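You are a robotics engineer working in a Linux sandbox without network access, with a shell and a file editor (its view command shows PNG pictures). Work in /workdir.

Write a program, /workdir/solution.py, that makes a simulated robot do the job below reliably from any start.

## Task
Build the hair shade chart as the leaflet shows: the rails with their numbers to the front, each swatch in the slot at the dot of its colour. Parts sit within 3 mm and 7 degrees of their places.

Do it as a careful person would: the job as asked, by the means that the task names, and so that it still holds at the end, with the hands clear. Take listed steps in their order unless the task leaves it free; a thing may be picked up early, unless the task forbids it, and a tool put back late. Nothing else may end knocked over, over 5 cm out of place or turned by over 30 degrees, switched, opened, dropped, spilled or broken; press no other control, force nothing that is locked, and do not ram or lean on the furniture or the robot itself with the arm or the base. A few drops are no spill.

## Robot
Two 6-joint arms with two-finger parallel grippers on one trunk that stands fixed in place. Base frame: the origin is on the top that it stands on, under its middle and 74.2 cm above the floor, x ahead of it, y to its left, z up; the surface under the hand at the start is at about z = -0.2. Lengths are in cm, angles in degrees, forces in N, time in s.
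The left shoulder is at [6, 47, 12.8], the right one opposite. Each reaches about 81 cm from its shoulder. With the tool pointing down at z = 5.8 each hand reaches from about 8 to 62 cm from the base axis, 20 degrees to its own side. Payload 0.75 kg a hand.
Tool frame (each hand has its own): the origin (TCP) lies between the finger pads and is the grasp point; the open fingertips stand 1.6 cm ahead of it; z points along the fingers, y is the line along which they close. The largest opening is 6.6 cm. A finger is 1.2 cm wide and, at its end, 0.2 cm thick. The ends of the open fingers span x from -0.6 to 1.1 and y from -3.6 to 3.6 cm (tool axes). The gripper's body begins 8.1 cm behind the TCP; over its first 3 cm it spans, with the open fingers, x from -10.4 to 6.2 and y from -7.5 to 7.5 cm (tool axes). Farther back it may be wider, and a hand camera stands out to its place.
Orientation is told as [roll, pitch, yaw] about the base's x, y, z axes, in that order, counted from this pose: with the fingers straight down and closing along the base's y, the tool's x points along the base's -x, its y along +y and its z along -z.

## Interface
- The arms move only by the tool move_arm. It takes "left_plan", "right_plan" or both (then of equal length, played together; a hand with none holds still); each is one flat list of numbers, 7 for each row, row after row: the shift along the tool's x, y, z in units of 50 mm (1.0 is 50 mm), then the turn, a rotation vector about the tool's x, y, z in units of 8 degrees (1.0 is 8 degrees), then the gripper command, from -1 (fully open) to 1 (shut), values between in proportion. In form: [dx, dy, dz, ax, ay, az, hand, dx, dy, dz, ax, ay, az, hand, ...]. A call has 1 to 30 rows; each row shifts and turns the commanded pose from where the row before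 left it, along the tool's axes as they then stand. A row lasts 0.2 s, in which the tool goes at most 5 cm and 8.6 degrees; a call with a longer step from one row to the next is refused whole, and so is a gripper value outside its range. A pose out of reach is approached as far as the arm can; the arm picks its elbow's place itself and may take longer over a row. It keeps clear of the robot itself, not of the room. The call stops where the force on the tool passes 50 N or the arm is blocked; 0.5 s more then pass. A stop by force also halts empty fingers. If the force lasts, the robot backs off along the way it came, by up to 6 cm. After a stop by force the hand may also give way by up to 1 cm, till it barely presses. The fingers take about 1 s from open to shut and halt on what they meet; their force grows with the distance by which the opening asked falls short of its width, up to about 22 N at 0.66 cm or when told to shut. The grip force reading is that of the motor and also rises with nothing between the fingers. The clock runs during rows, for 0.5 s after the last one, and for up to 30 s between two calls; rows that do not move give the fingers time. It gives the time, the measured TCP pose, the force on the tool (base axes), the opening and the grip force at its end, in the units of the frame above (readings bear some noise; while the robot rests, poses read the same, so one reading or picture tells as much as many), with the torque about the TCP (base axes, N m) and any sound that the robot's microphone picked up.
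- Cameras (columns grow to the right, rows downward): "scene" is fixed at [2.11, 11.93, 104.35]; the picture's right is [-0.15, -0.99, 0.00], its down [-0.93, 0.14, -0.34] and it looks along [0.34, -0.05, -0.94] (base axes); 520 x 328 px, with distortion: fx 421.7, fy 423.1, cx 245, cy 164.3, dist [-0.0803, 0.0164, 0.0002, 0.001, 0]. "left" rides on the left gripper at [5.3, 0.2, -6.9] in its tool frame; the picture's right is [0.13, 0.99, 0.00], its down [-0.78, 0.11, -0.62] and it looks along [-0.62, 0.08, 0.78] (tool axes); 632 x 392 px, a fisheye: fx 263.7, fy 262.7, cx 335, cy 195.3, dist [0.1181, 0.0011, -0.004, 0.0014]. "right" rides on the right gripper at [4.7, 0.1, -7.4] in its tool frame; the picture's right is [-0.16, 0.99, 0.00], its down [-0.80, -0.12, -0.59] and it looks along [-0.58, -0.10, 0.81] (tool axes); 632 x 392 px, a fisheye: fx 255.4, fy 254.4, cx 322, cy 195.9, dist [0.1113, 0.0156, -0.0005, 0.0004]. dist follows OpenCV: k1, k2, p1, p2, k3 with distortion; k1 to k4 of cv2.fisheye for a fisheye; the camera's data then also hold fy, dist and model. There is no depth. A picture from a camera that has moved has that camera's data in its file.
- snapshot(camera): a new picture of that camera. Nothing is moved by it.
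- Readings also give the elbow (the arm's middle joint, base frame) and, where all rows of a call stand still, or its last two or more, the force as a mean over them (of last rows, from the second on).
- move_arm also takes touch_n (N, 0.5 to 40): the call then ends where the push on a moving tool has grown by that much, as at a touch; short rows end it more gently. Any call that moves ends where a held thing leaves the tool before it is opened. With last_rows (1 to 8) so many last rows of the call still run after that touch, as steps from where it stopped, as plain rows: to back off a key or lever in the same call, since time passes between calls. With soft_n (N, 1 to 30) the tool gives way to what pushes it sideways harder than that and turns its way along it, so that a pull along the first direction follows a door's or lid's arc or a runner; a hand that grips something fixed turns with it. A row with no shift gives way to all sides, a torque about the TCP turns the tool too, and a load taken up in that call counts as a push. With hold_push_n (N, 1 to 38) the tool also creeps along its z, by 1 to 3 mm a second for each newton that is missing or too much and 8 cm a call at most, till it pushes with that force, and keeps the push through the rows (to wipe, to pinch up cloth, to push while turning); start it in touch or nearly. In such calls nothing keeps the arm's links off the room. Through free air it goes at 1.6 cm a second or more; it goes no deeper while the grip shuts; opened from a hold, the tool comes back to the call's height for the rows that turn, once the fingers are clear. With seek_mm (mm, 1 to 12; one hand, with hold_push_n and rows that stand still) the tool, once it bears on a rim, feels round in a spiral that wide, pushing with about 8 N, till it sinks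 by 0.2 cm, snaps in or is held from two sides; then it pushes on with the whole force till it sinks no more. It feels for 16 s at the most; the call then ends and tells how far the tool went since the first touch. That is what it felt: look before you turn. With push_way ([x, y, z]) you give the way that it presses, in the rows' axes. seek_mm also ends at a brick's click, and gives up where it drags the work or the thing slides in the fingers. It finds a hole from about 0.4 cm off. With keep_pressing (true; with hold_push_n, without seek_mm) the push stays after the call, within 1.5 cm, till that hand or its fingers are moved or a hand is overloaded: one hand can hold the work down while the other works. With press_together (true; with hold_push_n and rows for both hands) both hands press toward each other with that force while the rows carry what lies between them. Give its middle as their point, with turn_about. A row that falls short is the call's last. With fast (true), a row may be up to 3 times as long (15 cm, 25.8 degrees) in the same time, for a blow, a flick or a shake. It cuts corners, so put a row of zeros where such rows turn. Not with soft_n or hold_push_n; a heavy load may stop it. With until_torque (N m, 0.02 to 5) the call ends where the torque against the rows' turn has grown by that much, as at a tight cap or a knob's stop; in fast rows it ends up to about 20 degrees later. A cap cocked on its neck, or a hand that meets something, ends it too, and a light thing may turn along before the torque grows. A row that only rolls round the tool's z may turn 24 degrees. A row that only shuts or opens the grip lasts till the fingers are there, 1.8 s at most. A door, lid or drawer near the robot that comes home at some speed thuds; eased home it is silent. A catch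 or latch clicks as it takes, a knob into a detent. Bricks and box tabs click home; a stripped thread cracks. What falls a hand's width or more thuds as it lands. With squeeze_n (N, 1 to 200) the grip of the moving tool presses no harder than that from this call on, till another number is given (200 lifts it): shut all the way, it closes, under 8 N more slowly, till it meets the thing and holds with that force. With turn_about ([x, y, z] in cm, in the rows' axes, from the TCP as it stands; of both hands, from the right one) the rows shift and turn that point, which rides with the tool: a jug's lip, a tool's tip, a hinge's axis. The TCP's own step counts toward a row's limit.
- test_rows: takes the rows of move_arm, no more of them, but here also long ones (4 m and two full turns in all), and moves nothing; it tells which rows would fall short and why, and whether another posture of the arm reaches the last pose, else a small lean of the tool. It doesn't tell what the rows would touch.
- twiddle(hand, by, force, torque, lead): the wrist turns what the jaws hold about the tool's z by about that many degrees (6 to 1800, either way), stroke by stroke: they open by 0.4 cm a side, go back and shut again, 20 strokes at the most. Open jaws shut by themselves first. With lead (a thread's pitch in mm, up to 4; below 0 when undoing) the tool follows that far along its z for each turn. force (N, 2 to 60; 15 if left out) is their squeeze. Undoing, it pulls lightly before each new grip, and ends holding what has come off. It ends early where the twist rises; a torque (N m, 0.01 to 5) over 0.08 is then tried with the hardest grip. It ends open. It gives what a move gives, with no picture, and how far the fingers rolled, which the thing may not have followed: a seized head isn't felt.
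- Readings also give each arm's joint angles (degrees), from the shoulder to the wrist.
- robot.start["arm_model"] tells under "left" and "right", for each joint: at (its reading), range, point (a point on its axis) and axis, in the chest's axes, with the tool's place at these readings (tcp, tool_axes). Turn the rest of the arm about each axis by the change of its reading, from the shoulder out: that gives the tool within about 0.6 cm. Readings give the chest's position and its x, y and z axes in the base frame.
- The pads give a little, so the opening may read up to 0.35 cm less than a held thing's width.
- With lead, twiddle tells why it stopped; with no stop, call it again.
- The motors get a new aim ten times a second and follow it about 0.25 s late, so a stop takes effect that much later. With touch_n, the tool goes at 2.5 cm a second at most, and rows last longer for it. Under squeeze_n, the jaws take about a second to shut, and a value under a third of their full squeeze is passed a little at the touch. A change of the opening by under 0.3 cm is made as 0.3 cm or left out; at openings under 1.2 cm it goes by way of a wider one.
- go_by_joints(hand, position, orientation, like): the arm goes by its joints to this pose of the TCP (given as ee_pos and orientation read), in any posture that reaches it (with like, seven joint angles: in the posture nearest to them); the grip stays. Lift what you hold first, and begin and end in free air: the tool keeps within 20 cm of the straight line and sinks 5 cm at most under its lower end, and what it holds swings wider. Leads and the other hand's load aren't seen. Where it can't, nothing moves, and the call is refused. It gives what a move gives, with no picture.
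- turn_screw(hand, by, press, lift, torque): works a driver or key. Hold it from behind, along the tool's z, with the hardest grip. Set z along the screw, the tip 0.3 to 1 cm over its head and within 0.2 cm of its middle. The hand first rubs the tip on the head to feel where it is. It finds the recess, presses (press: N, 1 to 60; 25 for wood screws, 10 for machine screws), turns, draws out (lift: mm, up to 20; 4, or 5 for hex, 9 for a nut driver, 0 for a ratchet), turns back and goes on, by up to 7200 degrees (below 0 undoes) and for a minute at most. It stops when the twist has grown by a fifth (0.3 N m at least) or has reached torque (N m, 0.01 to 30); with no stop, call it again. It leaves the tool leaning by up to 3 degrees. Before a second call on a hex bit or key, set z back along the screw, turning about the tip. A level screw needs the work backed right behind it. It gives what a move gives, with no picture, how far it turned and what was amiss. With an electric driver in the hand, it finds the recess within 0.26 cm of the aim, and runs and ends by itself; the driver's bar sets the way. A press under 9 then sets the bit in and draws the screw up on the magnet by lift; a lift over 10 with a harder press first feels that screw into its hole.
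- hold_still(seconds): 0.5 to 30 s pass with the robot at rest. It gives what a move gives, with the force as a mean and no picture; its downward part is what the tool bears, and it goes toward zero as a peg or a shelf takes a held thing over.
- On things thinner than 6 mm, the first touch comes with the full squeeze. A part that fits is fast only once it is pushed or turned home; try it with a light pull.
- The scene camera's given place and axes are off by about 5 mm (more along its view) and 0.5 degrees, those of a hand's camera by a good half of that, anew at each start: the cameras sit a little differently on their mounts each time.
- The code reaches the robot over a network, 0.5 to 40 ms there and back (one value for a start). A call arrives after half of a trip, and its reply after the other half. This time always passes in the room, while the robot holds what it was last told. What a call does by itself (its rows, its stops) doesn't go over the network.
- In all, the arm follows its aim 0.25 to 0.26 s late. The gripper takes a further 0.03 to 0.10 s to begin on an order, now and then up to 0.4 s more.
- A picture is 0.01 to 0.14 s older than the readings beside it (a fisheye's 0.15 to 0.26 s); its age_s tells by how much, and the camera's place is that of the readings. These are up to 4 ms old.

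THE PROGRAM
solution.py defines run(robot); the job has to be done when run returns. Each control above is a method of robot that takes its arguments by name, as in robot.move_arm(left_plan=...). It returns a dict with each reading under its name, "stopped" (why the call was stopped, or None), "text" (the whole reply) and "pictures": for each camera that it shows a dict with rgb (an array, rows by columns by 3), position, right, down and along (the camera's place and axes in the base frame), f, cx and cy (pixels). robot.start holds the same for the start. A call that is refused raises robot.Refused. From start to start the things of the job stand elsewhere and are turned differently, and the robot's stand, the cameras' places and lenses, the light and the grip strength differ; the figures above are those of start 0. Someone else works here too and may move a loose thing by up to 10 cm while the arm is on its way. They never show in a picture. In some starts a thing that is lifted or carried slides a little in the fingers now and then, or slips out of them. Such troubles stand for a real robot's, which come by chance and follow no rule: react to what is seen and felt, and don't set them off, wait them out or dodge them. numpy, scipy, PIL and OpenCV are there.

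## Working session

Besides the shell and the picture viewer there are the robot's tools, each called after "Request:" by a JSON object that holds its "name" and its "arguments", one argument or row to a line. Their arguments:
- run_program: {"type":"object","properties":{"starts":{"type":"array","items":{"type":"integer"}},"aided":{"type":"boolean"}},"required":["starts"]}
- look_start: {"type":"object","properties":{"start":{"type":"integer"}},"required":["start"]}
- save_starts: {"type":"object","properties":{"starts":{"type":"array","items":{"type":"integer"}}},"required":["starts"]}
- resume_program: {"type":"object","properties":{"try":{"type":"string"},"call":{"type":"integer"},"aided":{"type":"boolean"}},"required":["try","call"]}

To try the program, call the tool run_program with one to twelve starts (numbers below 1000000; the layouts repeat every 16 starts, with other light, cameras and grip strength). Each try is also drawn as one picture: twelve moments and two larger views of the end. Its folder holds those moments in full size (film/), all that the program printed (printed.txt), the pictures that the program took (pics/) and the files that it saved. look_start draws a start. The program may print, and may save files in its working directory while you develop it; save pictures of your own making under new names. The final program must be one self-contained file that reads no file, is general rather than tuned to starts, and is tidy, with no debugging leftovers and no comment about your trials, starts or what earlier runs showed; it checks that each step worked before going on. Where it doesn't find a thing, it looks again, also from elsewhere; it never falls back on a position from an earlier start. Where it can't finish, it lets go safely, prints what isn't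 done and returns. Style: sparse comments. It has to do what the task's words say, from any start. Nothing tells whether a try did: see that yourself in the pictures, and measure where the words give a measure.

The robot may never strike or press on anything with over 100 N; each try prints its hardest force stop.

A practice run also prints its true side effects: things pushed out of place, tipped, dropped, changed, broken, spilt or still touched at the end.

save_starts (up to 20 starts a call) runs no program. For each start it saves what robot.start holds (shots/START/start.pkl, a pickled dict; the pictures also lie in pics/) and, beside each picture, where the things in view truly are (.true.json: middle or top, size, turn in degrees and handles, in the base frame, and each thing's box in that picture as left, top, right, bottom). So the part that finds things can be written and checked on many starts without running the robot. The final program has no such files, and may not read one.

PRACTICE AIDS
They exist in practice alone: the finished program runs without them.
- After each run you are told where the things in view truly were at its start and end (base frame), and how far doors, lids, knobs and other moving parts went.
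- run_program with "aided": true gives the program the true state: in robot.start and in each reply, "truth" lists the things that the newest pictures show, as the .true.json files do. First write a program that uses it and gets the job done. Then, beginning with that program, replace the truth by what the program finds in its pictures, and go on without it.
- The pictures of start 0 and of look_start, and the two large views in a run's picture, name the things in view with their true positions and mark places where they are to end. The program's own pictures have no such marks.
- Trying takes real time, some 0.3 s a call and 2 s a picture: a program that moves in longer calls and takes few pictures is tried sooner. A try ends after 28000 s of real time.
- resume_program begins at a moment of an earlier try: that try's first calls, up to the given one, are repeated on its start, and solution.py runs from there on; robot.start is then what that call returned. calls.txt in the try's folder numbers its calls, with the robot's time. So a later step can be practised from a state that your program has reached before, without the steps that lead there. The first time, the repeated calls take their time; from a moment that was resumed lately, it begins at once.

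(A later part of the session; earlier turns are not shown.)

```bash
cd /workdir; grep -v ' look ' runs/014_start1/log.txt | cut -c1-120 | sed -n 1,175p
```

```text
[32] ===== header sign left c-0.2 [ 0.00  0.00  8.70] w0.5 sp2.0 lean 0 cam 1 room 5.07 7.40 roll 0 dy 0
[34] pre 0.88 71.94 [-0.03 -0.14  0.00]
[36] pre 0.85 70.75 [-0.04 -0.22  0.01] gap 2.40
[37] down [-0.05 -0.02  0.09] [ 0.20  0.40  0.90]
[38] down [ 0.07 -0.04  0.14] [-0.80  0.20 -0.20]
[39] down [ 0.08 -0.05  0.02] [ 1.40 -0.10  0.90]
[39] rel [-0.08  0.05 -0.02  0.10  0.39  0.15]
[41] shut 0.38 0.79 [-0.01  0.04  0.12 -0.07  0.51  0.10]
[43] lift 0.38 0.86 [ 0.00  0.04  0.10  0.13 -0.69 -0.04]
[46] high left 0.38 0.84 [-0.00  0.03  0.10  0.53 -0.09 -0.12]
[49] observe right 0.38 0.76 [-0.01 -0.10  0.13  0.25 -0.10  0.01]
[51] observe right 0.38 0.86 [-0.00 -0.14  0.13  0.33 -0.02  0.03]
[52]   lead [ 0.00  0.00  1.00] -> [-0.02 -0.04  0.87] [-0.01 -0.06  1.76] [ 6.00 -5.30  1.70]
[52] amiss [ 0.36  0.03 -0.03]
[53] low left 0.38 0.85 [-0.01 -0.15  0.11  0.47  0.11 -0.10]
[54]   lead [ 0.00  0.00  0.55] -> [ 0.00 -0.07  0.56] [ 0.07 -0.09  1.50] [ 4.60 -5.70  0.90]
[55]   lead [ 0.00  0.00  0.39] -> [-0.03  0.03  0.34] [ 0.05  0.01  1.29] [ 5.00 -5.50  0.60]
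[56]   lead [ 0.00  0.00  0.27] -> [-0.03  0.00  0.21] [ 0.06 -0.02  1.15] [ 5.30 -5.20  0.90]
[57]   lead [ 0.00  0.00  0.20] -> [-0.03  0.00  0.21] [ 0.06 -0.02  1.15] [ 4.20 -5.20  2.20]
[58]   lead [ 0.00  0.00  0.20] -> [-0.03  0.00  0.21] [ 0.06 -0.02  1.15] [ 4.70 -6.10  2.00]
[59]   lead [ 0.00  0.00  0.20] -> [-0.02 -0.01  0.21] [ 0.07 -0.04  1.13] [ 2.70 -1.80  0.70]
[60]   lead [ 0.00  0.00 -0.42] -> [-0.00 -0.03 -0.16] [ 0.09 -0.06  0.75] [ 4.00 -4.10  2.00]
[60] BLOCKED
[61]   lead [-0.00 -0.03  0.70] -> [-0.00 -0.02  0.94] [ 0.07 -0.04  1.76] [-3.40  3.60 -3.00]
[62] peck left 0.38 0.87 [-0.01 -0.15  0.09  0.71  0.23 -0.15]
[63]   lead [ 0.00  0.00  0.57] -> [ 0.04 -0.06  0.73] [ 0.14 -0.08  1.61] [ 3.00 -1.90  1.30]
[64]   lead [ 0.00  0.00  0.48] -> [-0.06  0.08  0.32] [ 0.05  0.05  1.31] [ 5.50 -5.00  1.60]
[65]   lead [ 0.00  0.00  0.25] -> [-0.01 -0.02  0.38] [ 0.10 -0.04  1.31] [-3.20  3.70 -2.20]
[66]   lead [ 0.00  0.00 -0.42] -> [ 0.02 -0.07 -0.05] [ 0.14 -0.09  0.84] [ 4.10 -3.50  3.60]
[66] BLOCKED
[67]   lead [ 0.02 -0.07  0.70] -> [ 0.01 -0.05  1.06] [ 0.11 -0.07  1.87] [-3.90  4.90 -3.10]
[68] peck left 0.38 0.87 [-0.01 -0.14  0.08  0.97  0.23 -0.15]
[69]   lead [ 0.00  0.07  0.65] -> [ 0.01  0.01  0.72] [ 0.11 -0.01  1.66] [ 3.20 -3.80  1.10]
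[70]   lead [ 0.00  0.07  0.48] -> [-0.03  0.06  0.28] [ 0.08  0.03  1.28] [ 4.30 -3.10  0.90]
[71]   lead [ 0.00  0.07 -0.42] -> [-0.06  0.11 -0.70] [ 0.06  0.08  0.38] [ 4.30 -3.90  1.10]
[72]   lead [-0.06  0.00 -0.16] -> [-0.04  0.08 -0.70] [ 0.07  0.05  0.38] [ 0.30  0.00 -1.10]
[73]   lead [-0.13  0.00 -0.16] -> [-0.12  0.20 -0.69] [-0.01  0.16  0.45] [ 0.40  0.50 -2.50]
[74]   lead [-0.13  0.00 -0.97] -> [-0.12  0.11 -1.84] [-0.01  0.08 -0.76] [ 5.20 -5.80  1.70]
[75]   lead [ 0.00  0.00 -1.30] -> [-0.06  0.07 -1.83] [ 0.05  0.04 -0.77] [ 1.50 -1.50 -0.60]
[76] deep left 0.38 0.78 [-0.01 -0.14  0.07  0.72  0.18 -0.26]
[81] placed 0.89 [-0.01 -0.01  0.01 -0.10  0.14 -0.07] [ 1.00  0.74  0.69  1.00  0.50  1.00]
[82] placed 0.79 [ 0.00  0.06  0.15  0.87  0.04 -0.05] [ 1.00  0.74  0.69  1.00  0.50  1.00]
[82] ===== natural rail left c0.5 [-1.05  0.00  0.85] w1.7 sp0.6 lean 0 cam 1 room 1.21 1.37 roll 0 dy 0
[85] pre 0.94 209.43 [-0.00 -0.00 -0.00]
[87] pre 0.87 194.70 [-0.01 -0.00  0.00] gap 2.18
[88] down [ 0.10  0.02  0.17] [ 0.60  1.40 -0.50]
[89] down [ 0.15 -0.06  0.13] [ 0.50 -0.60  1.60]
[90] down [ 0.23 -0.13  0.11] [-0.90  0.40  1.10]
[90] rel [ 0.20 -0.16 -0.11  0.01  0.15  0.42]
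[92] shut 1.60 0.80 [ 0.03 -0.24 -0.07 -0.16 -0.13  0.06]
[94] lift 1.60 0.73 [ 0.03 -0.23 -0.05 -0.07 -0.23  0.10]
[100] high left 1.60 0.81 [ 0.02 -0.23 -0.04 -0.00 -0.09  0.05]
[103] observe right 1.60 0.81 [ 0.03 -0.24 -0.05 -0.08 -0.07  0.03]
[105] observe right 1.60 0.75 [ 0.03 -0.24 -0.06 -0.09 -0.03  0.03]
[106]   lead [ 0.00  0.00  1.00] -> [-0.01  0.00  1.07] [ 0.02 -0.01  1.86] [ 0.40 -1.20  0.10]
[106] amiss [-0.02  0.16 -0.06]
[107] low left 1.60 0.81 [ 0.03 -0.23 -0.05 -0.06 -0.10  0.01]
[108]   lead [ 0.00  0.00  0.70] -> [ 0.02 -0.05  0.94] [ 0.04 -0.06  1.72] [ 0.30  0.50 -0.30]
[109]   lead [ 0.00  0.00  0.60] -> [-0.02  0.08  0.52] [ 0.01  0.06  1.36] [ 0.70 -1.60 -0.90]
[110]   lead [ 0.00  0.00  0.37] -> [-0.01  0.05  0.50] [ 0.02  0.03  1.28] [-0.10  0.40  0.70]
[111]   lead [ 0.00  0.00  0.35] -> [ 0.00 -0.03  0.41] [ 0.04 -0.04  1.15] [ 0.60  1.00 -0.80]
[112]   lead [ 0.00  0.00  0.30] -> [-0.02  0.05  0.25] [ 0.01  0.04  0.99] [ 0.40  0.00 -0.10]
[113]   lead [ 0.00  0.00  0.22] -> [-0.04  0.11  0.20] [-0.01  0.09  1.09] [-2.40  3.20  0.00]
[114]   lead [ 0.00  0.00  0.19] -> [-0.01  0.02  0.17] [ 0.03  0.01  0.99] [-0.90  1.60 -0.90]
[115]   lead [ 0.00  0.00 -0.42] -> [ 0.04 -0.02 -0.45] [ 0.07 -0.04  0.57] [-2.50  4.60 -0.80]
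[116]   lead [-0.07  0.00  0.06] -> [-0.04  0.03 -0.47] [ 0.00  0.01  0.61] [-0.20  0.80 -1.40]
[117]   lead [-0.07  0.00 -0.94] -> [ 0.02  0.01 -1.13] [ 0.04 -0.01 -0.29] [-1.60  1.60  2.10]
[118]   lead [ 0.00  0.00 -0.76] -> [ 0.02  0.01 -1.13] [ 0.04 -0.01 -0.29] [-0.20  0.70  0.00]
[119] deep left 1.60 0.82 [ 0.02 -0.23 -0.04 -0.18 -0.16  0.02]
[124] placed 0.94 [ 0.03 -0.02  0.09  0.17  0.04 -0.02] [ 1.00  0.83  0.79  0.57  0.50  1.00]
[125] placed 0.79 [ 0.03 -0.02  0.09  0.02 -0.20  0.02] [ 1.00  0.83  0.79  0.57  0.50  1.00]
[125] ===== warm rail left c0.5 [-1.05  0.00  0.85] w1.7 sp0.6 lean 0 cam 1 room 3.95 1.37 roll 0 dy 0
[128] pre 0.98 208.30 [-0.00 -0.00  0.00]
[130] pre 0.95 196.46 [-0.00 -0.00  0.00] gap 2.24
[131] down [ 0.05 -0.04  0.03] [ 1.00 -0.40 -0.10]
[132] down [ 0.06 -0.03  0.10] [ 0.70 -1.00  0.80]
[133] down [ 0.02 -0.00  0.02] [ 0.30  0.50  2.10]
[133] rel [ 0.02 -0.00 -0.02  0.12  0.30  0.91]
[135] shut 1.60 0.90 [ 0.03 -0.03  0.03  0.01  0.24  0.74]
[137] lift 1.60 0.88 [ 0.02 -0.02  0.04  0.12  0.20  0.74]
[143] high left 1.60 0.89 [ 0.02 -0.02  0.04  0.10  0.21  0.52]
[146] observe right 1.60 0.80 [ 0.03 -0.03  0.02  0.02  0.14  0.50]
[148] observe right 1.60 0.77 [ 0.03 -0.03  0.02 -0.00  0.24  0.50]
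[149]   lead [ 0.00  0.00  1.00] -> [-0.04  0.05  0.86] [ 0.08  0.03  1.81] [-3.20  2.40 -0.90]
[149] amiss [ 0.38  0.42 -0.29]
[151]   lead [ 0.00  0.00  1.00] -> [-0.02 -0.07  1.20] [-0.13 -0.09  2.36] [-1.70  2.10 -2.20]
[151] amiss [ 0.88  0.14  0.28]
[153]   lead [ 0.00  0.00  1.00] -> [-0.12 -0.08  0.65] [-0.00 -0.10  1.42] [ 1.20 -3.60 -0.60]
[153] amiss [-0.09  0.05 -0.28]
[155]   lead [ 0.00  0.00  1.00] -> [ 0.06  0.22  0.85] [-0.04  0.20  1.79] [-1.00  0.90 -2.60]
[155] amiss [ 0.32  0.25  0.24]
[156] low left 1.60 0.88 [ 0.03 -0.03  0.03  0.06  0.15  0.34]
[157]   lead [ 0.00  0.00  0.55] -> [ 0.14 -0.18  1.01] [ 0.07 -0.19  1.59] [-1.60  1.80 -0.70]
[158]   lead [ 0.00  0.00  0.63] -> [ 0.05 -0.00  0.58] [-0.01 -0.01  1.26] [ 1.40 -2.90 -0.50]
[159]   lead [ 0.00  0.00  0.40] -> [ 0.05 -0.03  0.48] [-0.00 -0.04  1.17] [-1.60  3.20 -0.90]
[160]   lead [ 0.00  0.00  0.34] -> [ 0.03  0.02  0.47] [-0.03  0.01  1.21] [-1.00  2.40 -1.30]
[161]   lead [ 0.00  0.00  0.34] -> [-0.04 -0.06  0.41] [-0.10 -0.07  1.10] [ 2.50 -2.20 -0.60]
[162]   lead [ 0.00  0.00  0.30] -> [-0.05  0.02  0.39] [-0.10  0.01  1.14] [ 0.00  1.30 -2.20]
[163]   lead [ 0.00  0.00  0.29] -> [-0.03 -0.06  0.29] [-0.04 -0.07  0.99] [-2.80  3.00 -1.80]
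[164]   lead [ 0.00  0.00  0.24] -> [ 0.01  0.00  0.25] [-0.00 -0.01  1.02] [-2.60  2.40 -1.50]
[165]   lead [ 0.00  0.00 -0.42] -> [ 0.05 -0.05 -0.34] [ 0.05 -0.06  0.32] [-2.00  3.70  0.20]
[166]   lead [-0.05  0.00 -0.01] -> [ 0.01  0.02 -0.37] [ 0.01  0.01  0.36] [-2.20  1.10 -1.90]
[167]   lead [-0.05  0.00 -0.77] -> [ 0.01 -0.03 -0.79] [ 0.03 -0.04 -0.25] [ 1.90 -1.50 -0.20]
[168]   lead [ 0.00  0.00 -0.76] -> [-0.02  0.05 -1.02] [-0.00  0.04 -0.37] [-3.00  2.70 -1.10]
[169] deep left 1.60 0.89 [ 0.02 -0.02  0.04  0.34  0.07  0.34]
[174] placed 0.98 [-0.00  0.03  0.06 -0.10 -0.25 -0.09] [ 0.88  0.87  1.03  0.57  0.50  0.73]
[175] placed 0.80 [-0.00  0.03  0.08 -0.01 -0.24 -0.05] [ 0.88  0.87  1.03  0.57  0.50  0.73]
[175] ===== cool rail left c0.5 [-1.05  0.00  0.85] w1.7 sp0.6 lean 0 cam 1 room 7.73 0.47 roll 0 dy 0
[177] pre 0.99 209.08 [-0.00 -0.02  0.00]
[179] pre 0.95 196.74 [ 0.00 -0.02  0.00] gap 2.24
[180] down [ 0.05 -0.00  0.10] [ 0.20  0.70  1.70]
[181] down [ 0.08 -0.01  0.02] [-1.60  1.00  1.10]
[182] down [-0.05  0.03 -0.04] [ 1.20 -0.30  1.80]
[182] rel [ 0.05 -0.03  0.04  0.29  0.21  0.13]
[184] shut 1.60 0.89 [ 0.03 -0.03  0.08  0.21  0.19  0.04]
[186] lift 1.60 0.89 [ 0.03 -0.02  0.10  0.25  0.12  0.07]
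[191] high left 1.60 0.87 [ 0.02 -0.02  0.10  0.27  0.14  0.04]
[194] observe right 1.60 0.77 [ 0.03 -0.02  0.09  0.22  0.22  0.03]
[196] observe right 1.60 0.78 [ 0.03 -0.03  0.09  0.23  0.28  0.04]
[197]   lead [ 0.00  0.00  1.00] -> [ 0.10 -0.07  1.16] [ 0.14 -0.09  2.24] [-3.10  2.50 -2.20]
[197] amiss [ 0.69  0.84 -0.09]
[199]   lead [ 0.00  0.00  1.00] -> [ 0.08  0.07  1.06] [ 0.11  0.05  1.97] [ 3.10 -4.60 -1.80]
[199] amiss [ 0.25  0.39 -0.07]
[200] low left 1.60 0.87 [ 0.03 -0.02  0.09  0.23  0.18  0.00]
[201]   lead [ 0.00  0.00  0.66] -> [ 0.07  0.03  0.66] [ 0.11  0.01  1.45] [ 2.80 -2.60 -1.40]
[202]   lead [ 0.00  0.00  0.44] -> [ 0.06  0.07  0.43] [ 0.11  0.06  1.23] [ 2.40 -2.90 -1.60]
[203]   lead [ 0.00  0.00  0.32] -> [ 0.01 -0.05  0.43] [ 0.06 -0.06  1.16] [ 1.70 -2.90 -0.60]
[204]   lead [ 0.00  0.00  0.32] -> [-0.05 -0.04  0.32] [ 0.01 -0.05  1.07] [ 1.90 -3.20  0.20]
[205]   lead [ 0.00  0.00  0.26] -> [-0.06 -0.02  0.31] [-0.01 -0.03  1.06] [-0.30 -1.20 -1.20]
[206]   lead [ 0.00  0.00  0.25] -> [-0.05 -0.04  0.26] [ 0.05 -0.05  0.99] [ 1.80 -2.50 -0.20]
[207]   lead [ 0.00  0.00  0.22] -> [-0.05 -0.04  0.26] [ 0.05 -0.05  0.99] [ 2.20 -2.90 -1.20]
[208]   lead [ 0.00  0.00  0.22] -> [-0.10  0.05  0.17] [-0.00  0.03  0.95] [ 2.20 -4.30 -1.20]
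[209]   lead [ 0.00  0.00 -0.42] -> [-0.05  0.05 -0.68] [ 0.04  0.04 -0.11] [ 3.00 -3.10  0.10]
[210]   lead [-0.04  0.00 -0.09] -> [-0.06  0.06 -0.69] [-0.03  0.05 -0.08] [-0.80  0.10 -2.90]
[211]   lead [-0.04  0.00 -0.70] -> [ 0.01 -0.00 -0.77] [ 0.05 -0.01 -0.34] [ 2.20 -3.20  4.60]
[212]   lead [ 0.00  0.00 -0.76] -> [ 0.01 -0.00 -0.76] [ 0.05 -0.01 -0.34] [-0.60  0.40  3.90]
[213] deep left 1.60 0.87 [ 0.03 -0.02  0.10  0.26  0.09  0.02]
[218] placed 0.97 [ 0.02 -0.02  0.05 -0.03 -0.51 -0.17] [ 0.87  0.96  1.19  0.57  0.71  0.70]
[219] placed 0.82 [ 0.01 -0.02  0.06  0.01 -0.28 -0.15] [ 0.87  0.96  1.19  0.57  0.71  0.70]
[221] ===== teal swatch right c3.3 [ 0.00  0.00  4.60] w1.2 sp1.0 lean 32 cam 1 room 0.95 0.48 roll 9 dy -3
[223] pre 0 0 [ 0.00 -0.00 -0.00]
[225] pre 0.76 44.00 [-0.01  0.00  0.00] gap 2.11
[226] down [ 0.06  0.08  0.10] [ 1.80  0.70  0.70]
[227] down [ 0.02  0.08  0.32] [-1.30 -0.10  0.80]
[228] down [ 0.21  0.12  0.25] [-0.70 -0.90  0.40]
[228] rel [-0.21 -0.12 -0.25 -0.05 -0.07 -1.68]
[230] shut 1.13 0.71 [ 0.01 -0.11 -0.23  0.14  0.61  0.15]
[232] lift 1.13 0.77 [-0.02 -0.19 -0.18  0.40  1.59 -1.58]
[235] high right 1.13 0.70 [-0.03 -0.21 -0.19  0.41  1.39 -0.02]
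[238] check left 1.13 0.92 [ 0.01 -0.05 -0.31 -0.01  1.68  0.07]
[239]   lead [ 0.00  0.00  1.00] -> [ 0.02  0.13  1.12] [-3.70 -5.80 -1.60]
[239] amiss [-0.19  0.41  0.20]
[240] low right 1.13 0.63 [-0.03 -0.18 -0.22  0.59  1.76 -0.07]
[241]   lead [ 0.00  0.00  0.68] -> [-0.03  0.06  0.84] [ 4.80  4.40  0.30]
[242]   lead [ 0.00  0.00  0.54] -> [-0.06 -0.03  0.36] [ 3.10  3.30  0.40]
[243]   lead [ 0.00  0.00  0.28] -> [ 0.05 -0.01  0.23] [ 3.60  3.50  1.10]
[244]   lead [ 0.00  0.00  0.21] -> [ 0.08 -0.11  0.21] [ 0.00 -1.00 -0.90]
[245]   lead [ 0.00  0.00  0.20] -> [ 0.04  0.01  0.21] [-1.10 -3.50 -2.00]
[246]   lead [ 0.00  0.00  0.20] -> [-0.04 -0.05  0.32] [-2.20 -3.90 -1.30]
[247]   lead [ 0.00  0.00  0.26] -> [ 0.05  0.03  0.40] [ 1.10  0.90 -0.10]
[248]   lead [ 0.00  0.00  0.30] -> [ 0.01  0.03  0.17] [ 4.00  6.00  0.90]
[249]   lead [ 0.00  0.00 -0.42] -> [ 0.12  0.20  0.20] [ 2.40  3.60  4.30]
[249] BLOCKED
[250]   lead [ 0.12  0.20  0.70] -> [ 0.13  0.22  0.80] [-3.90 -5.20 -1.50]
[251] peck right 1.13 0.63 [-0.03 -0.17 -0.22  0.46  1.83 -0.03]
[252]   lead [ 0.00  0.00  0.50] -> [ 0.04 -0.01  0.66] [-1.90 -3.00 -0.70]
[253]   lead [ 0.00  0.00  0.44] -> [ 0.07  0.14  0.64] [ 3.10  4.20  0.80]
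[254]   lead [ 0.00  0.00  0.43] -> [ 0.03  0.04  0.51] [ 4.00  5.50  0.70]
[255]   lead [ 0.00  0.00  0.36] -> [-0.04 -0.04  0.45] [ 0.00 -0.80 -0.90]
[256]   lead [ 0.00  0.00  0.33] -> [ 0.00 -0.01  0.25] [ 3.40  5.60  1.00]
[257]   lead [ 0.00  0.00 -0.42] -> [ 0.02  0.02 -0.32] [ 4.50  5.70  0.80]
[258]   lead [ 0.00  0.00 -0.90] -> [-0.01  0.02 -0.48] [ 2.70  4.10  1.00]
[259] deep right 1.13 0.69 [-0.03 -0.14 -0.23  0.57  1.64 -0.41]
[264] placed 0.76 [-0.01  0.00  0.11 -0.08  0.02 -0.21] [ 1.02  0.99  1.36  0.90  0.82  0.97]
[265] placed 0.86 [-0.01 -0.00  0.12 -0.02  0.11 -0.19] [ 1.02  0.99  1.36  0.90  0.82  0.97]
```

```bash
cd /workdir && grep -v ' look ' runs/014_start1/log.txt | cut -c1-100 | sed -n '176,$p' | grep -v -E 'pre |down ' | awk '/lead/{if($0 ~ /-0.42\]|-0.90\]/){print prev; print; prev=""} else prev=$0; next} {print}' | grep -v '^$'; for s in 3 5; do echo; echo START $s; grep -E '=====|BLOCKED|placed|second' runs/014_start$s/log.txt | cut -c1-110; done
```

```text
[265] ===== green swatch right c1.8 [ 0.00  0.00  2.10] w1.2 sp0.6 lean 18 cam 1 room 0.43 0.41 roll
[273] rel [ 0.02 -0.09 -0.13  0.58 -0.68 -0.06]
[275] shut 1.08 0.53 [-0.01 -0.12 -0.14  0.96 -0.76  0.62]
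[277] lift 1.08 0.52 [-0.01 -0.14 -0.13  0.53 -1.02  0.79]
[280] high right 1.08 0.52 [ 0.01 -0.13 -0.13  0.63 -0.70  0.59]
[283] check left 1.08 0.91 [ 0.05 -0.06 -0.17  0.15 -0.71  0.33]
[284] amiss [-0.55  0.47 -0.31]
[285] low right 1.08 0.56 [-0.00 -0.14 -0.14  0.47 -0.51  0.66]
[287]   lead [ 0.00  0.00  0.42] -> [ 0.06  0.04  0.75] [-4.20 -4.80 -1.50]
[288]   lead [ 0.00  0.00  0.49] -> [ 0.06  0.05  0.80] [-3.30 -4.10 -0.90]
[293]   lead [ 0.00  0.00  0.52] -> [-0.05 -0.05  0.41] [ 3.00  6.00 -0.20]
[294]   lead [ 0.00  0.00 -0.42] -> [ 0.11  0.13  0.14] [ 3.80  4.00  4.60]
[294] BLOCKED
[296] peck right 1.08 0.53 [-0.00 -0.13 -0.15  0.46 -0.15  0.25]
[300]   lead [ 0.00  0.00  0.29] -> [-0.00  0.02  0.26] [ 4.00  5.30 -0.80]
[301]   lead [ 0.00  0.00 -0.42] -> [-0.01  0.00 -0.49] [ 4.20  6.20  2.30]
[302]   lead [ 0.00  0.00 -0.90] -> [-0.00  0.01 -0.50] [ 3.90  5.60  4.10]
[303] deep right 1.08 0.53 [-0.00 -0.12 -0.15  0.40 -0.12  0.18]
[308] placed 0.77 [-0.03  0.01  0.20  0.78  0.05  0.11] [ 1.02  0.99  1.03  1.07  0.50  1.00]
[309] placed 0.83 [-0.05 -0.03  0.14  0.26  0.32  0.12] [ 1.02  0.99  1.03  1.07  0.50  1.00]
[309] ===== yellow swatch right c0.5 [ 0.00  0.00  2.10] w1.2 sp1.0 lean 25 cam 1 room 0.62 0.67 rol
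[317] rel [ 0.01 -0.11 -0.15  0.19 -0.60 -1.95]
[319] shut 1.08 0.54 [ 0.08 -0.18 -0.15  0.46 -0.46 -0.76]
[321] lift 1.08 0.56 [ 0.02 -0.13 -0.14  1.25 -0.52 -0.95]
[324] high right 1.08 0.65 [ 0.01 -0.17 -0.15  0.59 -0.48 -0.18]
[327] check left 1.08 0.91 [-0.03 -0.03 -0.19 -0.13  0.01 -0.16]
[328] amiss [-0.24  0.24 -0.14]
[329] low right 1.08 0.61 [ 0.00 -0.18 -0.16  0.28 -0.09  0.22]
[333]   lead [ 0.00  0.00  0.18] -> [-0.00 -0.00  0.18] [ 1.50  3.70  0.90]
[334]   lead [ 0.00  0.00 -0.42] -> [ 0.02  0.05  0.06] [ 1.60  2.60  5.50]
[334] BLOCKED
[336] peck right 1.08 0.60 [ 0.01 -0.17 -0.17  0.32 -0.09  0.11]
[344]   lead [ 0.00  0.00  0.19] -> [ 0.00 -0.01  0.21] [-0.40 -0.70 -0.50]
[345]   lead [ 0.00  0.00 -0.42] -> [ 0.13  0.27  0.11] [ 1.60  3.40  6.40]
[345] BLOCKED
[347] peck right 1.08 0.61 [ 0.00 -0.16 -0.17  0.33  0.05 -0.18]
[355]   lead [ 0.00  0.07  0.19] -> [-0.04  0.09  0.21] [ 2.50  3.40 -0.50]
[356]   lead [ 0.00  0.07 -0.42] -> [-0.00  0.12  0.09] [ 3.40  2.80  4.60]
[356] BLOCKED
[358] peck right 1.08 0.59 [ 0.00 -0.16 -0.17  0.03  0.14 -0.25]
[361]   lead [ 0.00 -0.07  0.31] -> [-0.02 -0.09  0.31] [ 2.50  5.20  0.10]
[362]   lead [ 0.00 -0.07 -0.42] -> [ 0.04 -0.01 -0.30] [ 2.30  3.20  0.40]
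[363]   lead [ 0.00  0.00 -0.90] -> [ 0.07 -0.02 -0.87] [ 2.00  3.70  0.50]
[364] deep right 1.08 0.46 [-0.02 -0.15 -0.19 -0.28  0.49  0.73]
[369] placed 0.79 [ 0.03 -0.01  0.12  0.13  0.35 -1.25] [ 1.06  0.84  0.59  1.70  0.50  0.94]
[370] placed 0.92 [ 0.03  0.01  0.11  0.32  0.35 -1.26] [ 1.06  0.84  0.59  1.70  0.50  0.94]
[370] ===== pink swatch right c-0.2 [ 0.00  0.00  2.10] w1.2 sp1.0 lean 10 cam 1 room 0.98 0.76 roll
[378] rel [ 0.04  0.05  0.02 -0.23 -0.13  0.25]
[380] shut 1.08 0.64 [ 0.04 -0.02 -0.00 -0.14 -0.96 -1.43]
[382] lift 1.08 0.70 [ 0.03  0.01  0.02  0.32 -0.93 -1.33]
[385] high right 1.08 0.65 [ 0.04  0.04  0.01 -0.01 -1.17 -0.90]
[388] check left 1.08 0.92 [ 0.04  0.09 -0.06 -0.72 -0.80 -0.85]
[389] amiss [ 0.30 -0.27  0.01]
[390] low right 1.08 0.63 [ 0.02  0.03 -0.00 -0.05 -0.64 -0.76]
[398]   lead [ 0.00  0.00  0.22] -> [ 0.05 -0.01  0.32] [-0.50 -1.40 -0.50]
[399]   lead [ 0.00  0.00 -0.42] -> [ 0.16  0.23  0.12] [ 1.20  3.80  6.10]
[399] BLOCKED
[400]   lead [ 0.16  0.23  0.70] -> [ 0.15  0.21  0.54] [-3.40 -4.50 -0.90]
[401] peck right 1.08 0.67 [ 0.01  0.03  0.00  0.30 -0.10 -0.86]
[406]   lead [ 0.00  0.00  0.21] -> [-0.01  0.01  0.07] [ 3.80  6.80  1.60]
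[407]   lead [ 0.00  0.00 -0.42] -> [ 0.02  0.04  0.04] [ 2.70  4.60  3.40]
[407] BLOCKED
[409] peck right 1.08 0.67 [ 0.00  0.03 -0.00  0.31  0.29 -0.94]
[417]   lead [ 0.00  0.07  0.34] -> [ 0.05  0.09  0.20] [ 2.70  5.50  1.20]
[418]   lead [ 0.00  0.07 -0.42] -> [ 0.08  0.10  0.08] [ 3.50  3.90  4.40]
[418] BLOCKED
[420] peck right 1.08 0.68 [-0.01  0.05 -0.03  0.11  0.46 -0.46]
[424]   lead [ 0.00 -0.07  0.21] -> [-0.00 -0.09  0.23] [-1.60 -0.30 -1.40]
[425]   lead [ 0.00 -0.07 -0.42] -> [ 0.04 -0.01 -0.19] [ 2.70  4.90  0.20]
[425] BLOCKED
[427] peck right 1.08 0.64 [-0.01  0.06 -0.04 -0.03  0.73 -0.36]
[429]   lead [ 0.06  0.00  0.31] -> [ 0.05 -0.01  0.27] [ 0.30  0.10 -0.20]
[430]   lead [ 0.06  0.00 -0.42] -> [ 0.11  0.08 -0.00] [ 2.20  2.70  5.80]
[430] BLOCKED
[432] peck right 1.08 0.64 [-0.01  0.06 -0.05 -0.03  0.61 -0.10]
[440]   lead [-0.06  0.00  0.18] -> [-0.08 -0.03  0.18] [ 1.70  2.90 -0.40]
[441]   lead [-0.06  0.00 -0.42] -> [-0.05  0.04 -0.04] [ 2.40  3.90  5.90]
[441] BLOCKED
[443] peck right 1.08 0.65 [ 0.00  0.06 -0.05 -0.19  0.53 -0.79]
[445]   lead [ 0.00  0.14  0.37] -> [ 0.02  0.16  0.36] [ 2.00  3.80  0.80]
[446]   lead [ 0.00  0.14 -0.42] -> [ 0.10  0.26  0.08] [ 2.90  4.10  5.10]
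[446] BLOCKED
[448] peck right 1.08 0.65 [-0.01  0.07 -0.07 -0.35  0.56 -0.21]
[456]   lead [ 0.00 -0.14  0.23] -> [-0.05 -0.10  0.28] [ 2.40  4.20 -1.00]
[457]   lead [ 0.00 -0.14 -0.42] -> [-0.05 -0.14 -0.44] [ 3.00  5.10  0.70]
[458]   lead [ 0.00  0.00 -0.90] -> [ 0.03 -0.08 -1.03] [ 3.90  5.70  0.70]
[459] deep right 1.08 0.57 [-0.01  0.08 -0.07 -0.29  0.69 -0.67]
[464] placed 0.80 [-0.03 -0.01  0.12  0.70  0.02 -0.34] [ 1.01  0.78  0.66  1.34  0.50  0.87]
[465] placed 0.91 [-0.04 -0.05  0.10  0.59  0.10 -0.39] [ 1.01  0.78  0.66  1.34  0.50  0.87]
[465] ===== gold swatch right c0.2 [ 0.00  0.00  2.10] w1.2 sp1.0 lean 32 cam 1 room 0.59 0.41 roll 
[473] rel [-0.03 -0.14 -0.12 -0.10 -0.12  0.13]
[475] shut 1.10 0.72 [ 0.02 -0.14 -0.12  0.17  1.00 -2.06]
[477] lift 1.08 0.64 [ 0.01 -0.14 -0.15  0.55  1.33 -2.87]
[480] high right 1.08 0.70 [ 0.03 -0.15 -0.16  0.53  0.50 -2.62]
[483] check left 1.08 0.91 [-0.04 -0.09 -0.34 -0.69  0.68 -2.37]
[484] amiss [-0.06 -0.01 -0.09]
[485] low right 1.08 0.74 [ 0.04 -0.14 -0.17  0.56 -0.01 -2.78]
[490]   lead [ 0.00  0.00  0.29] -> [-0.01  0.01  0.36] [ 1.90  2.00  0.80]
[491]   lead [ 0.00  0.00 -0.42] -> [ 0.06  0.07 -0.00] [ 0.10 -0.90  2.00]
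[491] BLOCKED
[493] peck right 1.08 0.72 [ 0.04 -0.14 -0.16  0.27  0.35 -2.58]
[497]   lead [ 0.00  0.00  0.20] -> [-0.01 -0.03  0.25] [-2.60 -4.60  0.20]
[498]   lead [ 0.00  0.00 -0.42] -> [ 0.15  0.32  0.08] [ 0.60  0.60  4.70]
[498] BLOCKED
[500] peck right 1.08 0.76 [ 0.03 -0.14 -0.17  0.41  0.40 -2.52]
[506]   lead [ 0.00  0.07  0.26] -> [ 0.01  0.09  0.32] [ 2.70  2.60 -0.40]
[507]   lead [ 0.00  0.07 -0.42] -> [ 0.10  0.25  0.06] [ 2.10  2.30  4.80]
[507] BLOCKED
[509] peck right 1.08 0.73 [ 0.03 -0.14 -0.18  0.73  0.38 -2.47]
[513]   lead [ 0.00 -0.07  0.27] -> [-0.02 -0.09  0.28] [ 2.50  4.80 -0.60]
[514]   lead [ 0.00 -0.07 -0.42] -> [ 0.02 -0.00 -0.38] [ 1.50  4.20  0.40]
[515]   lead [ 0.00  0.00 -0.90] -> [ 0.08  0.13 -0.33] [ 0.30 -1.50  1.10]
[516] deep right 1.08 0.69 [ 0.04 -0.15 -0.17  0.10  0.12 -2.63]
[521] placed 0.90 [ 0.00  0.01  0.19 -0.59  0.35 -0.00] [ 1.02  0.82  1.16  1.80  1.07  1.36]
[522] placed 0.95 [ 0.02  0.05  0.11 -0.44  0.19 -0.13] [ 1.02  0.82  1.16  1.80  1.07  1.36]
[522] ===== white swatch right c-0.9 [ 0.00  0.00  2.10] w1.2 sp1.0 lean 10 cam 1 room 0.93 0.78 rol
[530] rel [-0.20 -0.15 -0.33  0.24 -0.29  0.30]
[532] shut 1.08 0.62 [-0.03 -0.27 -0.34 -0.46  2.70  0.28]
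[534] lift 1.08 0.70 [-0.03 -0.24 -0.31  0.29  2.90  0.58]
[537] high right 1.08 0.67 [-0.01 -0.25 -0.29  0.43  2.46  0.86]
[540] check left 1.08 0.91 [-0.01 -0.21 -0.32  0.06  2.66  0.78]
[541] amiss [ 0.14  0.15  0.00]
[542] low right 1.08 0.73 [-0.02 -0.25 -0.27  0.31  2.57  0.88]
[550]   lead [ 0.00  0.00  0.20] -> [-0.00 -0.07  0.22] [-1.80 -2.50 -1.10]
[551]   lead [ 0.00  0.00 -0.42] -> [-0.02  0.01 -0.46] [ 1.40  1.50  0.90]
[552]   lead [ 0.00  0.00 -0.90] -> [ 0.01  0.05 -0.91] [-0.10  0.70  0.90]
[553] deep right 1.08 0.65 [-0.03 -0.25 -0.27  0.42  2.50  0.91]
[558] placed 0.76 [ 0.03  0.01  0.31 -0.20  0.49  0.11] [ 1.02  0.93  0.86  1.80  0.50  1.36]
[559] placed 0.89 [ 0.03  0.02  0.12 -0.39  0.40  0.12] [ 1.02  0.93  0.86  1.80  0.50  1.36]
[559] real 1031 cpu 41

START 3
[32] ===== header sign left c0.4 [ 0.00  0.00  8.70] w0.5 sp2.0 lean 18 cam 1 room 5.40 6.42 roll 0 dy 0
[74] placed 0.98 [ 0.01 -0.00  0.17 -0.36  1.63 -0.04] [ 1.00  0.74  0.84  0.52  0.50  1.06]
[75] placed 0.74 [-0.01 -0.11  0.02 -0.01  1.72 -0.15] [ 1.00  0.74  0.84  0.52  0.50  1.06]
[75] ===== natural rail left c0.5 [-1.05  0.00  0.85] w1.7 sp0.6 lean 0 cam 1 room 1.09 1.37 roll 0 dy 0
[109] BLOCKED
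[120] BLOCKED
[130] BLOCKED
[140] BLOCKED
[147] BLOCKED
[156] BLOCKED
[166] BLOCKED
[186] placed 0.92 [-0.04  0.01  0.02 -0.13 -0.46 -0.06] [ 0.88  0.84  0.60  0.50  0.50  0.93]
[187] placed 0.77 [-0.05  0.02  0.07  0.01 -0.48 -0.02] [ 0.88  0.84  0.60  0.50  0.50  0.93]
[187] ===== warm rail left c0.5 [-1.05  0.00  0.85] w1.7 sp0.6 lean 0 cam 1 room 3.12 1.37 roll 0 dy 0
[218] BLOCKED
[229] BLOCKED
[238] BLOCKED
[243] BLOCKED
[264] placed 0.96 [-0.03 -0.06  0.02 -0.20 -0.00 -0.18] [ 0.88  0.93  1.05  0.50  1.43  0.77]
[265] placed 0.84 [-0.03 -0.04  0.06  0.02 -0.11 -0.14] [ 0.88  0.93  1.05  0.50  1.43  0.77]
[265] ===== cool rail left c1.1 [-1.05 -0.07  0.94] w1.7 sp0.6 lean 6 cam 1 room 9.06 0.58 roll 0 dy 0
[310] placed 0.96 [-0.01 -0.02  0.03 -0.03  0.18 -0.09] [ 0.91  0.91  0.68  0.50  0.54  0.66]
[311] placed 0.90 [-0.00 -0.02  0.05  0.05 -0.09 -0.07] [ 0.91  0.91  0.68  0.50  0.54  0.66]
[313] ===== teal swatch right c0.8 [ 0.00  0.00  2.10] w1.2 sp0.6 lean 10 cam 1 room 0.94 0.47 roll 7 dy 0
[349] placed 0.85 [ 0.01  0.00  0.14 -0.22 -0.03 -0.47] [ 1.00  0.90  1.00  1.52  0.73  1.14]
[350] placed 0.81 [ 0.02  0.02  0.14 -0.26 -0.02 -0.27] [ 1.00  0.90  1.00  1.52  0.73  1.14]
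[350] ===== green swatch right c1.3 [ 0.00  0.00  2.10] w1.2 sp1.0 lean 18 cam 1 room 0.56 0.44 roll 9 dy 0
[376] BLOCKED
[383] BLOCKED
[388] BLOCKED
[397] BLOCKED
[407] BLOCKED
[412] BLOCKED
[422] BLOCKED
[436] placed 0.85 [-0.01  0.01  0.07 -0.40 -0.09 -0.04] [ 0.86  0.92  1.03  1.56  0.61  0.70]
[437] placed 0.81 [-0.03  0.00  0.09 -0.23  0.04 -0.06] [ 0.86  0.92  1.03  1.56  0.61  0.70]
[437] ===== yellow swatch right c-0.7 [ 0.00  0.00  2.10] w1.2 sp1.0 lean 10 cam 1 room 0.92 0.37 roll -0 dy 0
[466] BLOCKED
[482] placed 0.95 [-0.04 -0.00  0.21 -0.11  0.52  0.55] [ 0.82  1.35  1.04  1.80  0.95  0.76]
[483] placed 0.92 [-0.02  0.10  0.14  0.24  0.34  0.68] [ 0.82  1.35  1.04  1.80  0.95  0.76]
[483] ===== pink swatch right c-0.9 [ 0.00  0.00  2.10] w1.2 sp1.0 lean 10 cam 1 room 0.92 0.40 roll -0 dy 0
[510] BLOCKED
[521] BLOCKED
[530] BLOCKED
[540] BLOCKED
[549] BLOCKED
[559] BLOCKED
[565] BLOCKED
[574] BLOCKED

START 5
[32] ===== header sign left c0.5 [ 0.00  0.00  8.70] w0.5 sp2.0 lean 18 cam 1 room 5.30 1.61 roll -0 dy 0
[64] BLOCKED
[81] placed 0.93 [-0.01 -0.00  0.01 -0.32  2.22 -0.03] [ 1.00  1.00  1.22  1.45  0.82  1.17]
[82] placed 0.79 [-0.02 -0.05 -0.04 -0.31  2.31  0.01] [ 1.00  1.00  1.22  1.45  0.82  1.17]
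[82] ===== natural rail left c0.5 [-1.05  0.00  0.85] w1.7 sp0.6 lean 0 cam 1 room 1.68 1.38 roll -0 dy 0
[123] placed 0.93 [-0.00 -0.03  0.05  0.10 -0.27 -0.15] [ 1.00  0.95  1.05  1.45  0.50  1.16]
[124] placed 0.83 [-0.01 -0.03  0.08  0.03 -0.11 -0.10] [ 1.00  0.95  1.05  1.45  0.50  1.16]
[124] ===== warm rail left c0.5 [-1.05  0.00  0.85] w1.7 sp0.6 lean 0 cam 1 room 1.68 1.38 roll -0 dy 0
[161] second left 1.58 0.92 [ 0.03  0.00 -0.01 -0.50 -0.40 -0.51]
[168] placed 0.95 [ 0.01 -0.01  0.06 -0.05  0.38 -0.04] [ 1.00  0.76  1.05  1.45  0.50  1.16]
[169] placed 0.90 [ 0.03 -0.01  0.07  0.05  0.05  0.02] [ 1.00  0.76  1.05  1.45  0.50  1.16]
[169] ===== cool rail left c0.5 [-1.05  0.00  0.85] w1.7 sp0.6 lean 0 cam 1 room 7.48 0.45 roll -0 dy 0
[201] second left 1.58 0.91 [ 0.03  0.08 -0.03 -0.02 -0.29 -0.01]
[205] second left 1.58 0.92 [ 0.03  0.08 -0.04 -0.01 -0.29 -0.05]
[208] second left 1.58 0.92 [ 0.03  0.08 -0.04 -0.01 -0.28 -0.07]
[210] second left 1.58 0.92 [ 0.03  0.08 -0.03  0.01 -0.31 -0.07]
[213] second left 1.58 0.91 [ 0.03  0.08 -0.04  0.03 -0.24 -0.03]
[215] second left 1.58 0.92 [ 0.04  0.08 -0.04  0.03 -0.25 -0.04]
[217] second left 1.58 0.92 [ 0.03  0.08 -0.04  0.03 -0.29 -0.05]
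[219] second left 1.58 0.92 [ 0.04  0.08 -0.04  0.03 -0.27 -0.06]
[228] placed 0.98 [ 0.03 -0.01  0.08  0.26 -0.12 -0.00] [ 1.00  0.91  0.94  1.45  0.73  1.16]
[229] placed 0.94 [ 0.04 -0.01  0.06  0.09 -0.14  0.03] [ 1.00  0.91  0.94  1.45  0.73  1.16]
[231] ===== teal swatch right c1.0 [ 0.00  0.00  2.10] w1.2 sp1.0 lean 18 cam 1 room 0.89 0.43 roll 7 dy -3
[254] BLOCKED
[272] placed 0.85 [-0.01  0.00  0.06 -0.39 -0.12 -0.63] [ 1.08  0.82  0.74  1.80  0.50  1.45]
[273] placed 0.84 [-0.01  0.01  0.12  0.14 -0.07 -0.61] [ 1.08  0.82  0.74  1.80  0.50  1.45]
[273] ===== green swatch right c0.9 [ 0.00  0.00  2.10] w1.2 sp1.0 lean 18 cam 1 room 0.78 0.44 roll 7 dy 0
[300] BLOCKED
[306] BLOCKED
[317] BLOCKED
[330] placed 0.84 [ 0.02 -0.00  0.18  0.21 -0.09 -0.03] [ 1.00  0.78  1.10  1.71  1.10  1.22]
[331] placed 0.86 [ 0.01 -0.00  0.14  0.05  0.09 -0.01] [ 1.00  0.78  1.10  1.71  1.10  1.22]
[331] ===== yellow swatch right c-0.8 [ 0.00  0.00  2.10] w1.2 sp1.0 lean 10 cam 1 room 0.93 0.49 roll -0 dy -
[360] BLOCKED
[371] BLOCKED
[378] BLOCKED
[389] BLOCKED
[396] BLOCKED
[406] BLOCKED
[413] BLOCKED
[424] BLOCKED
```

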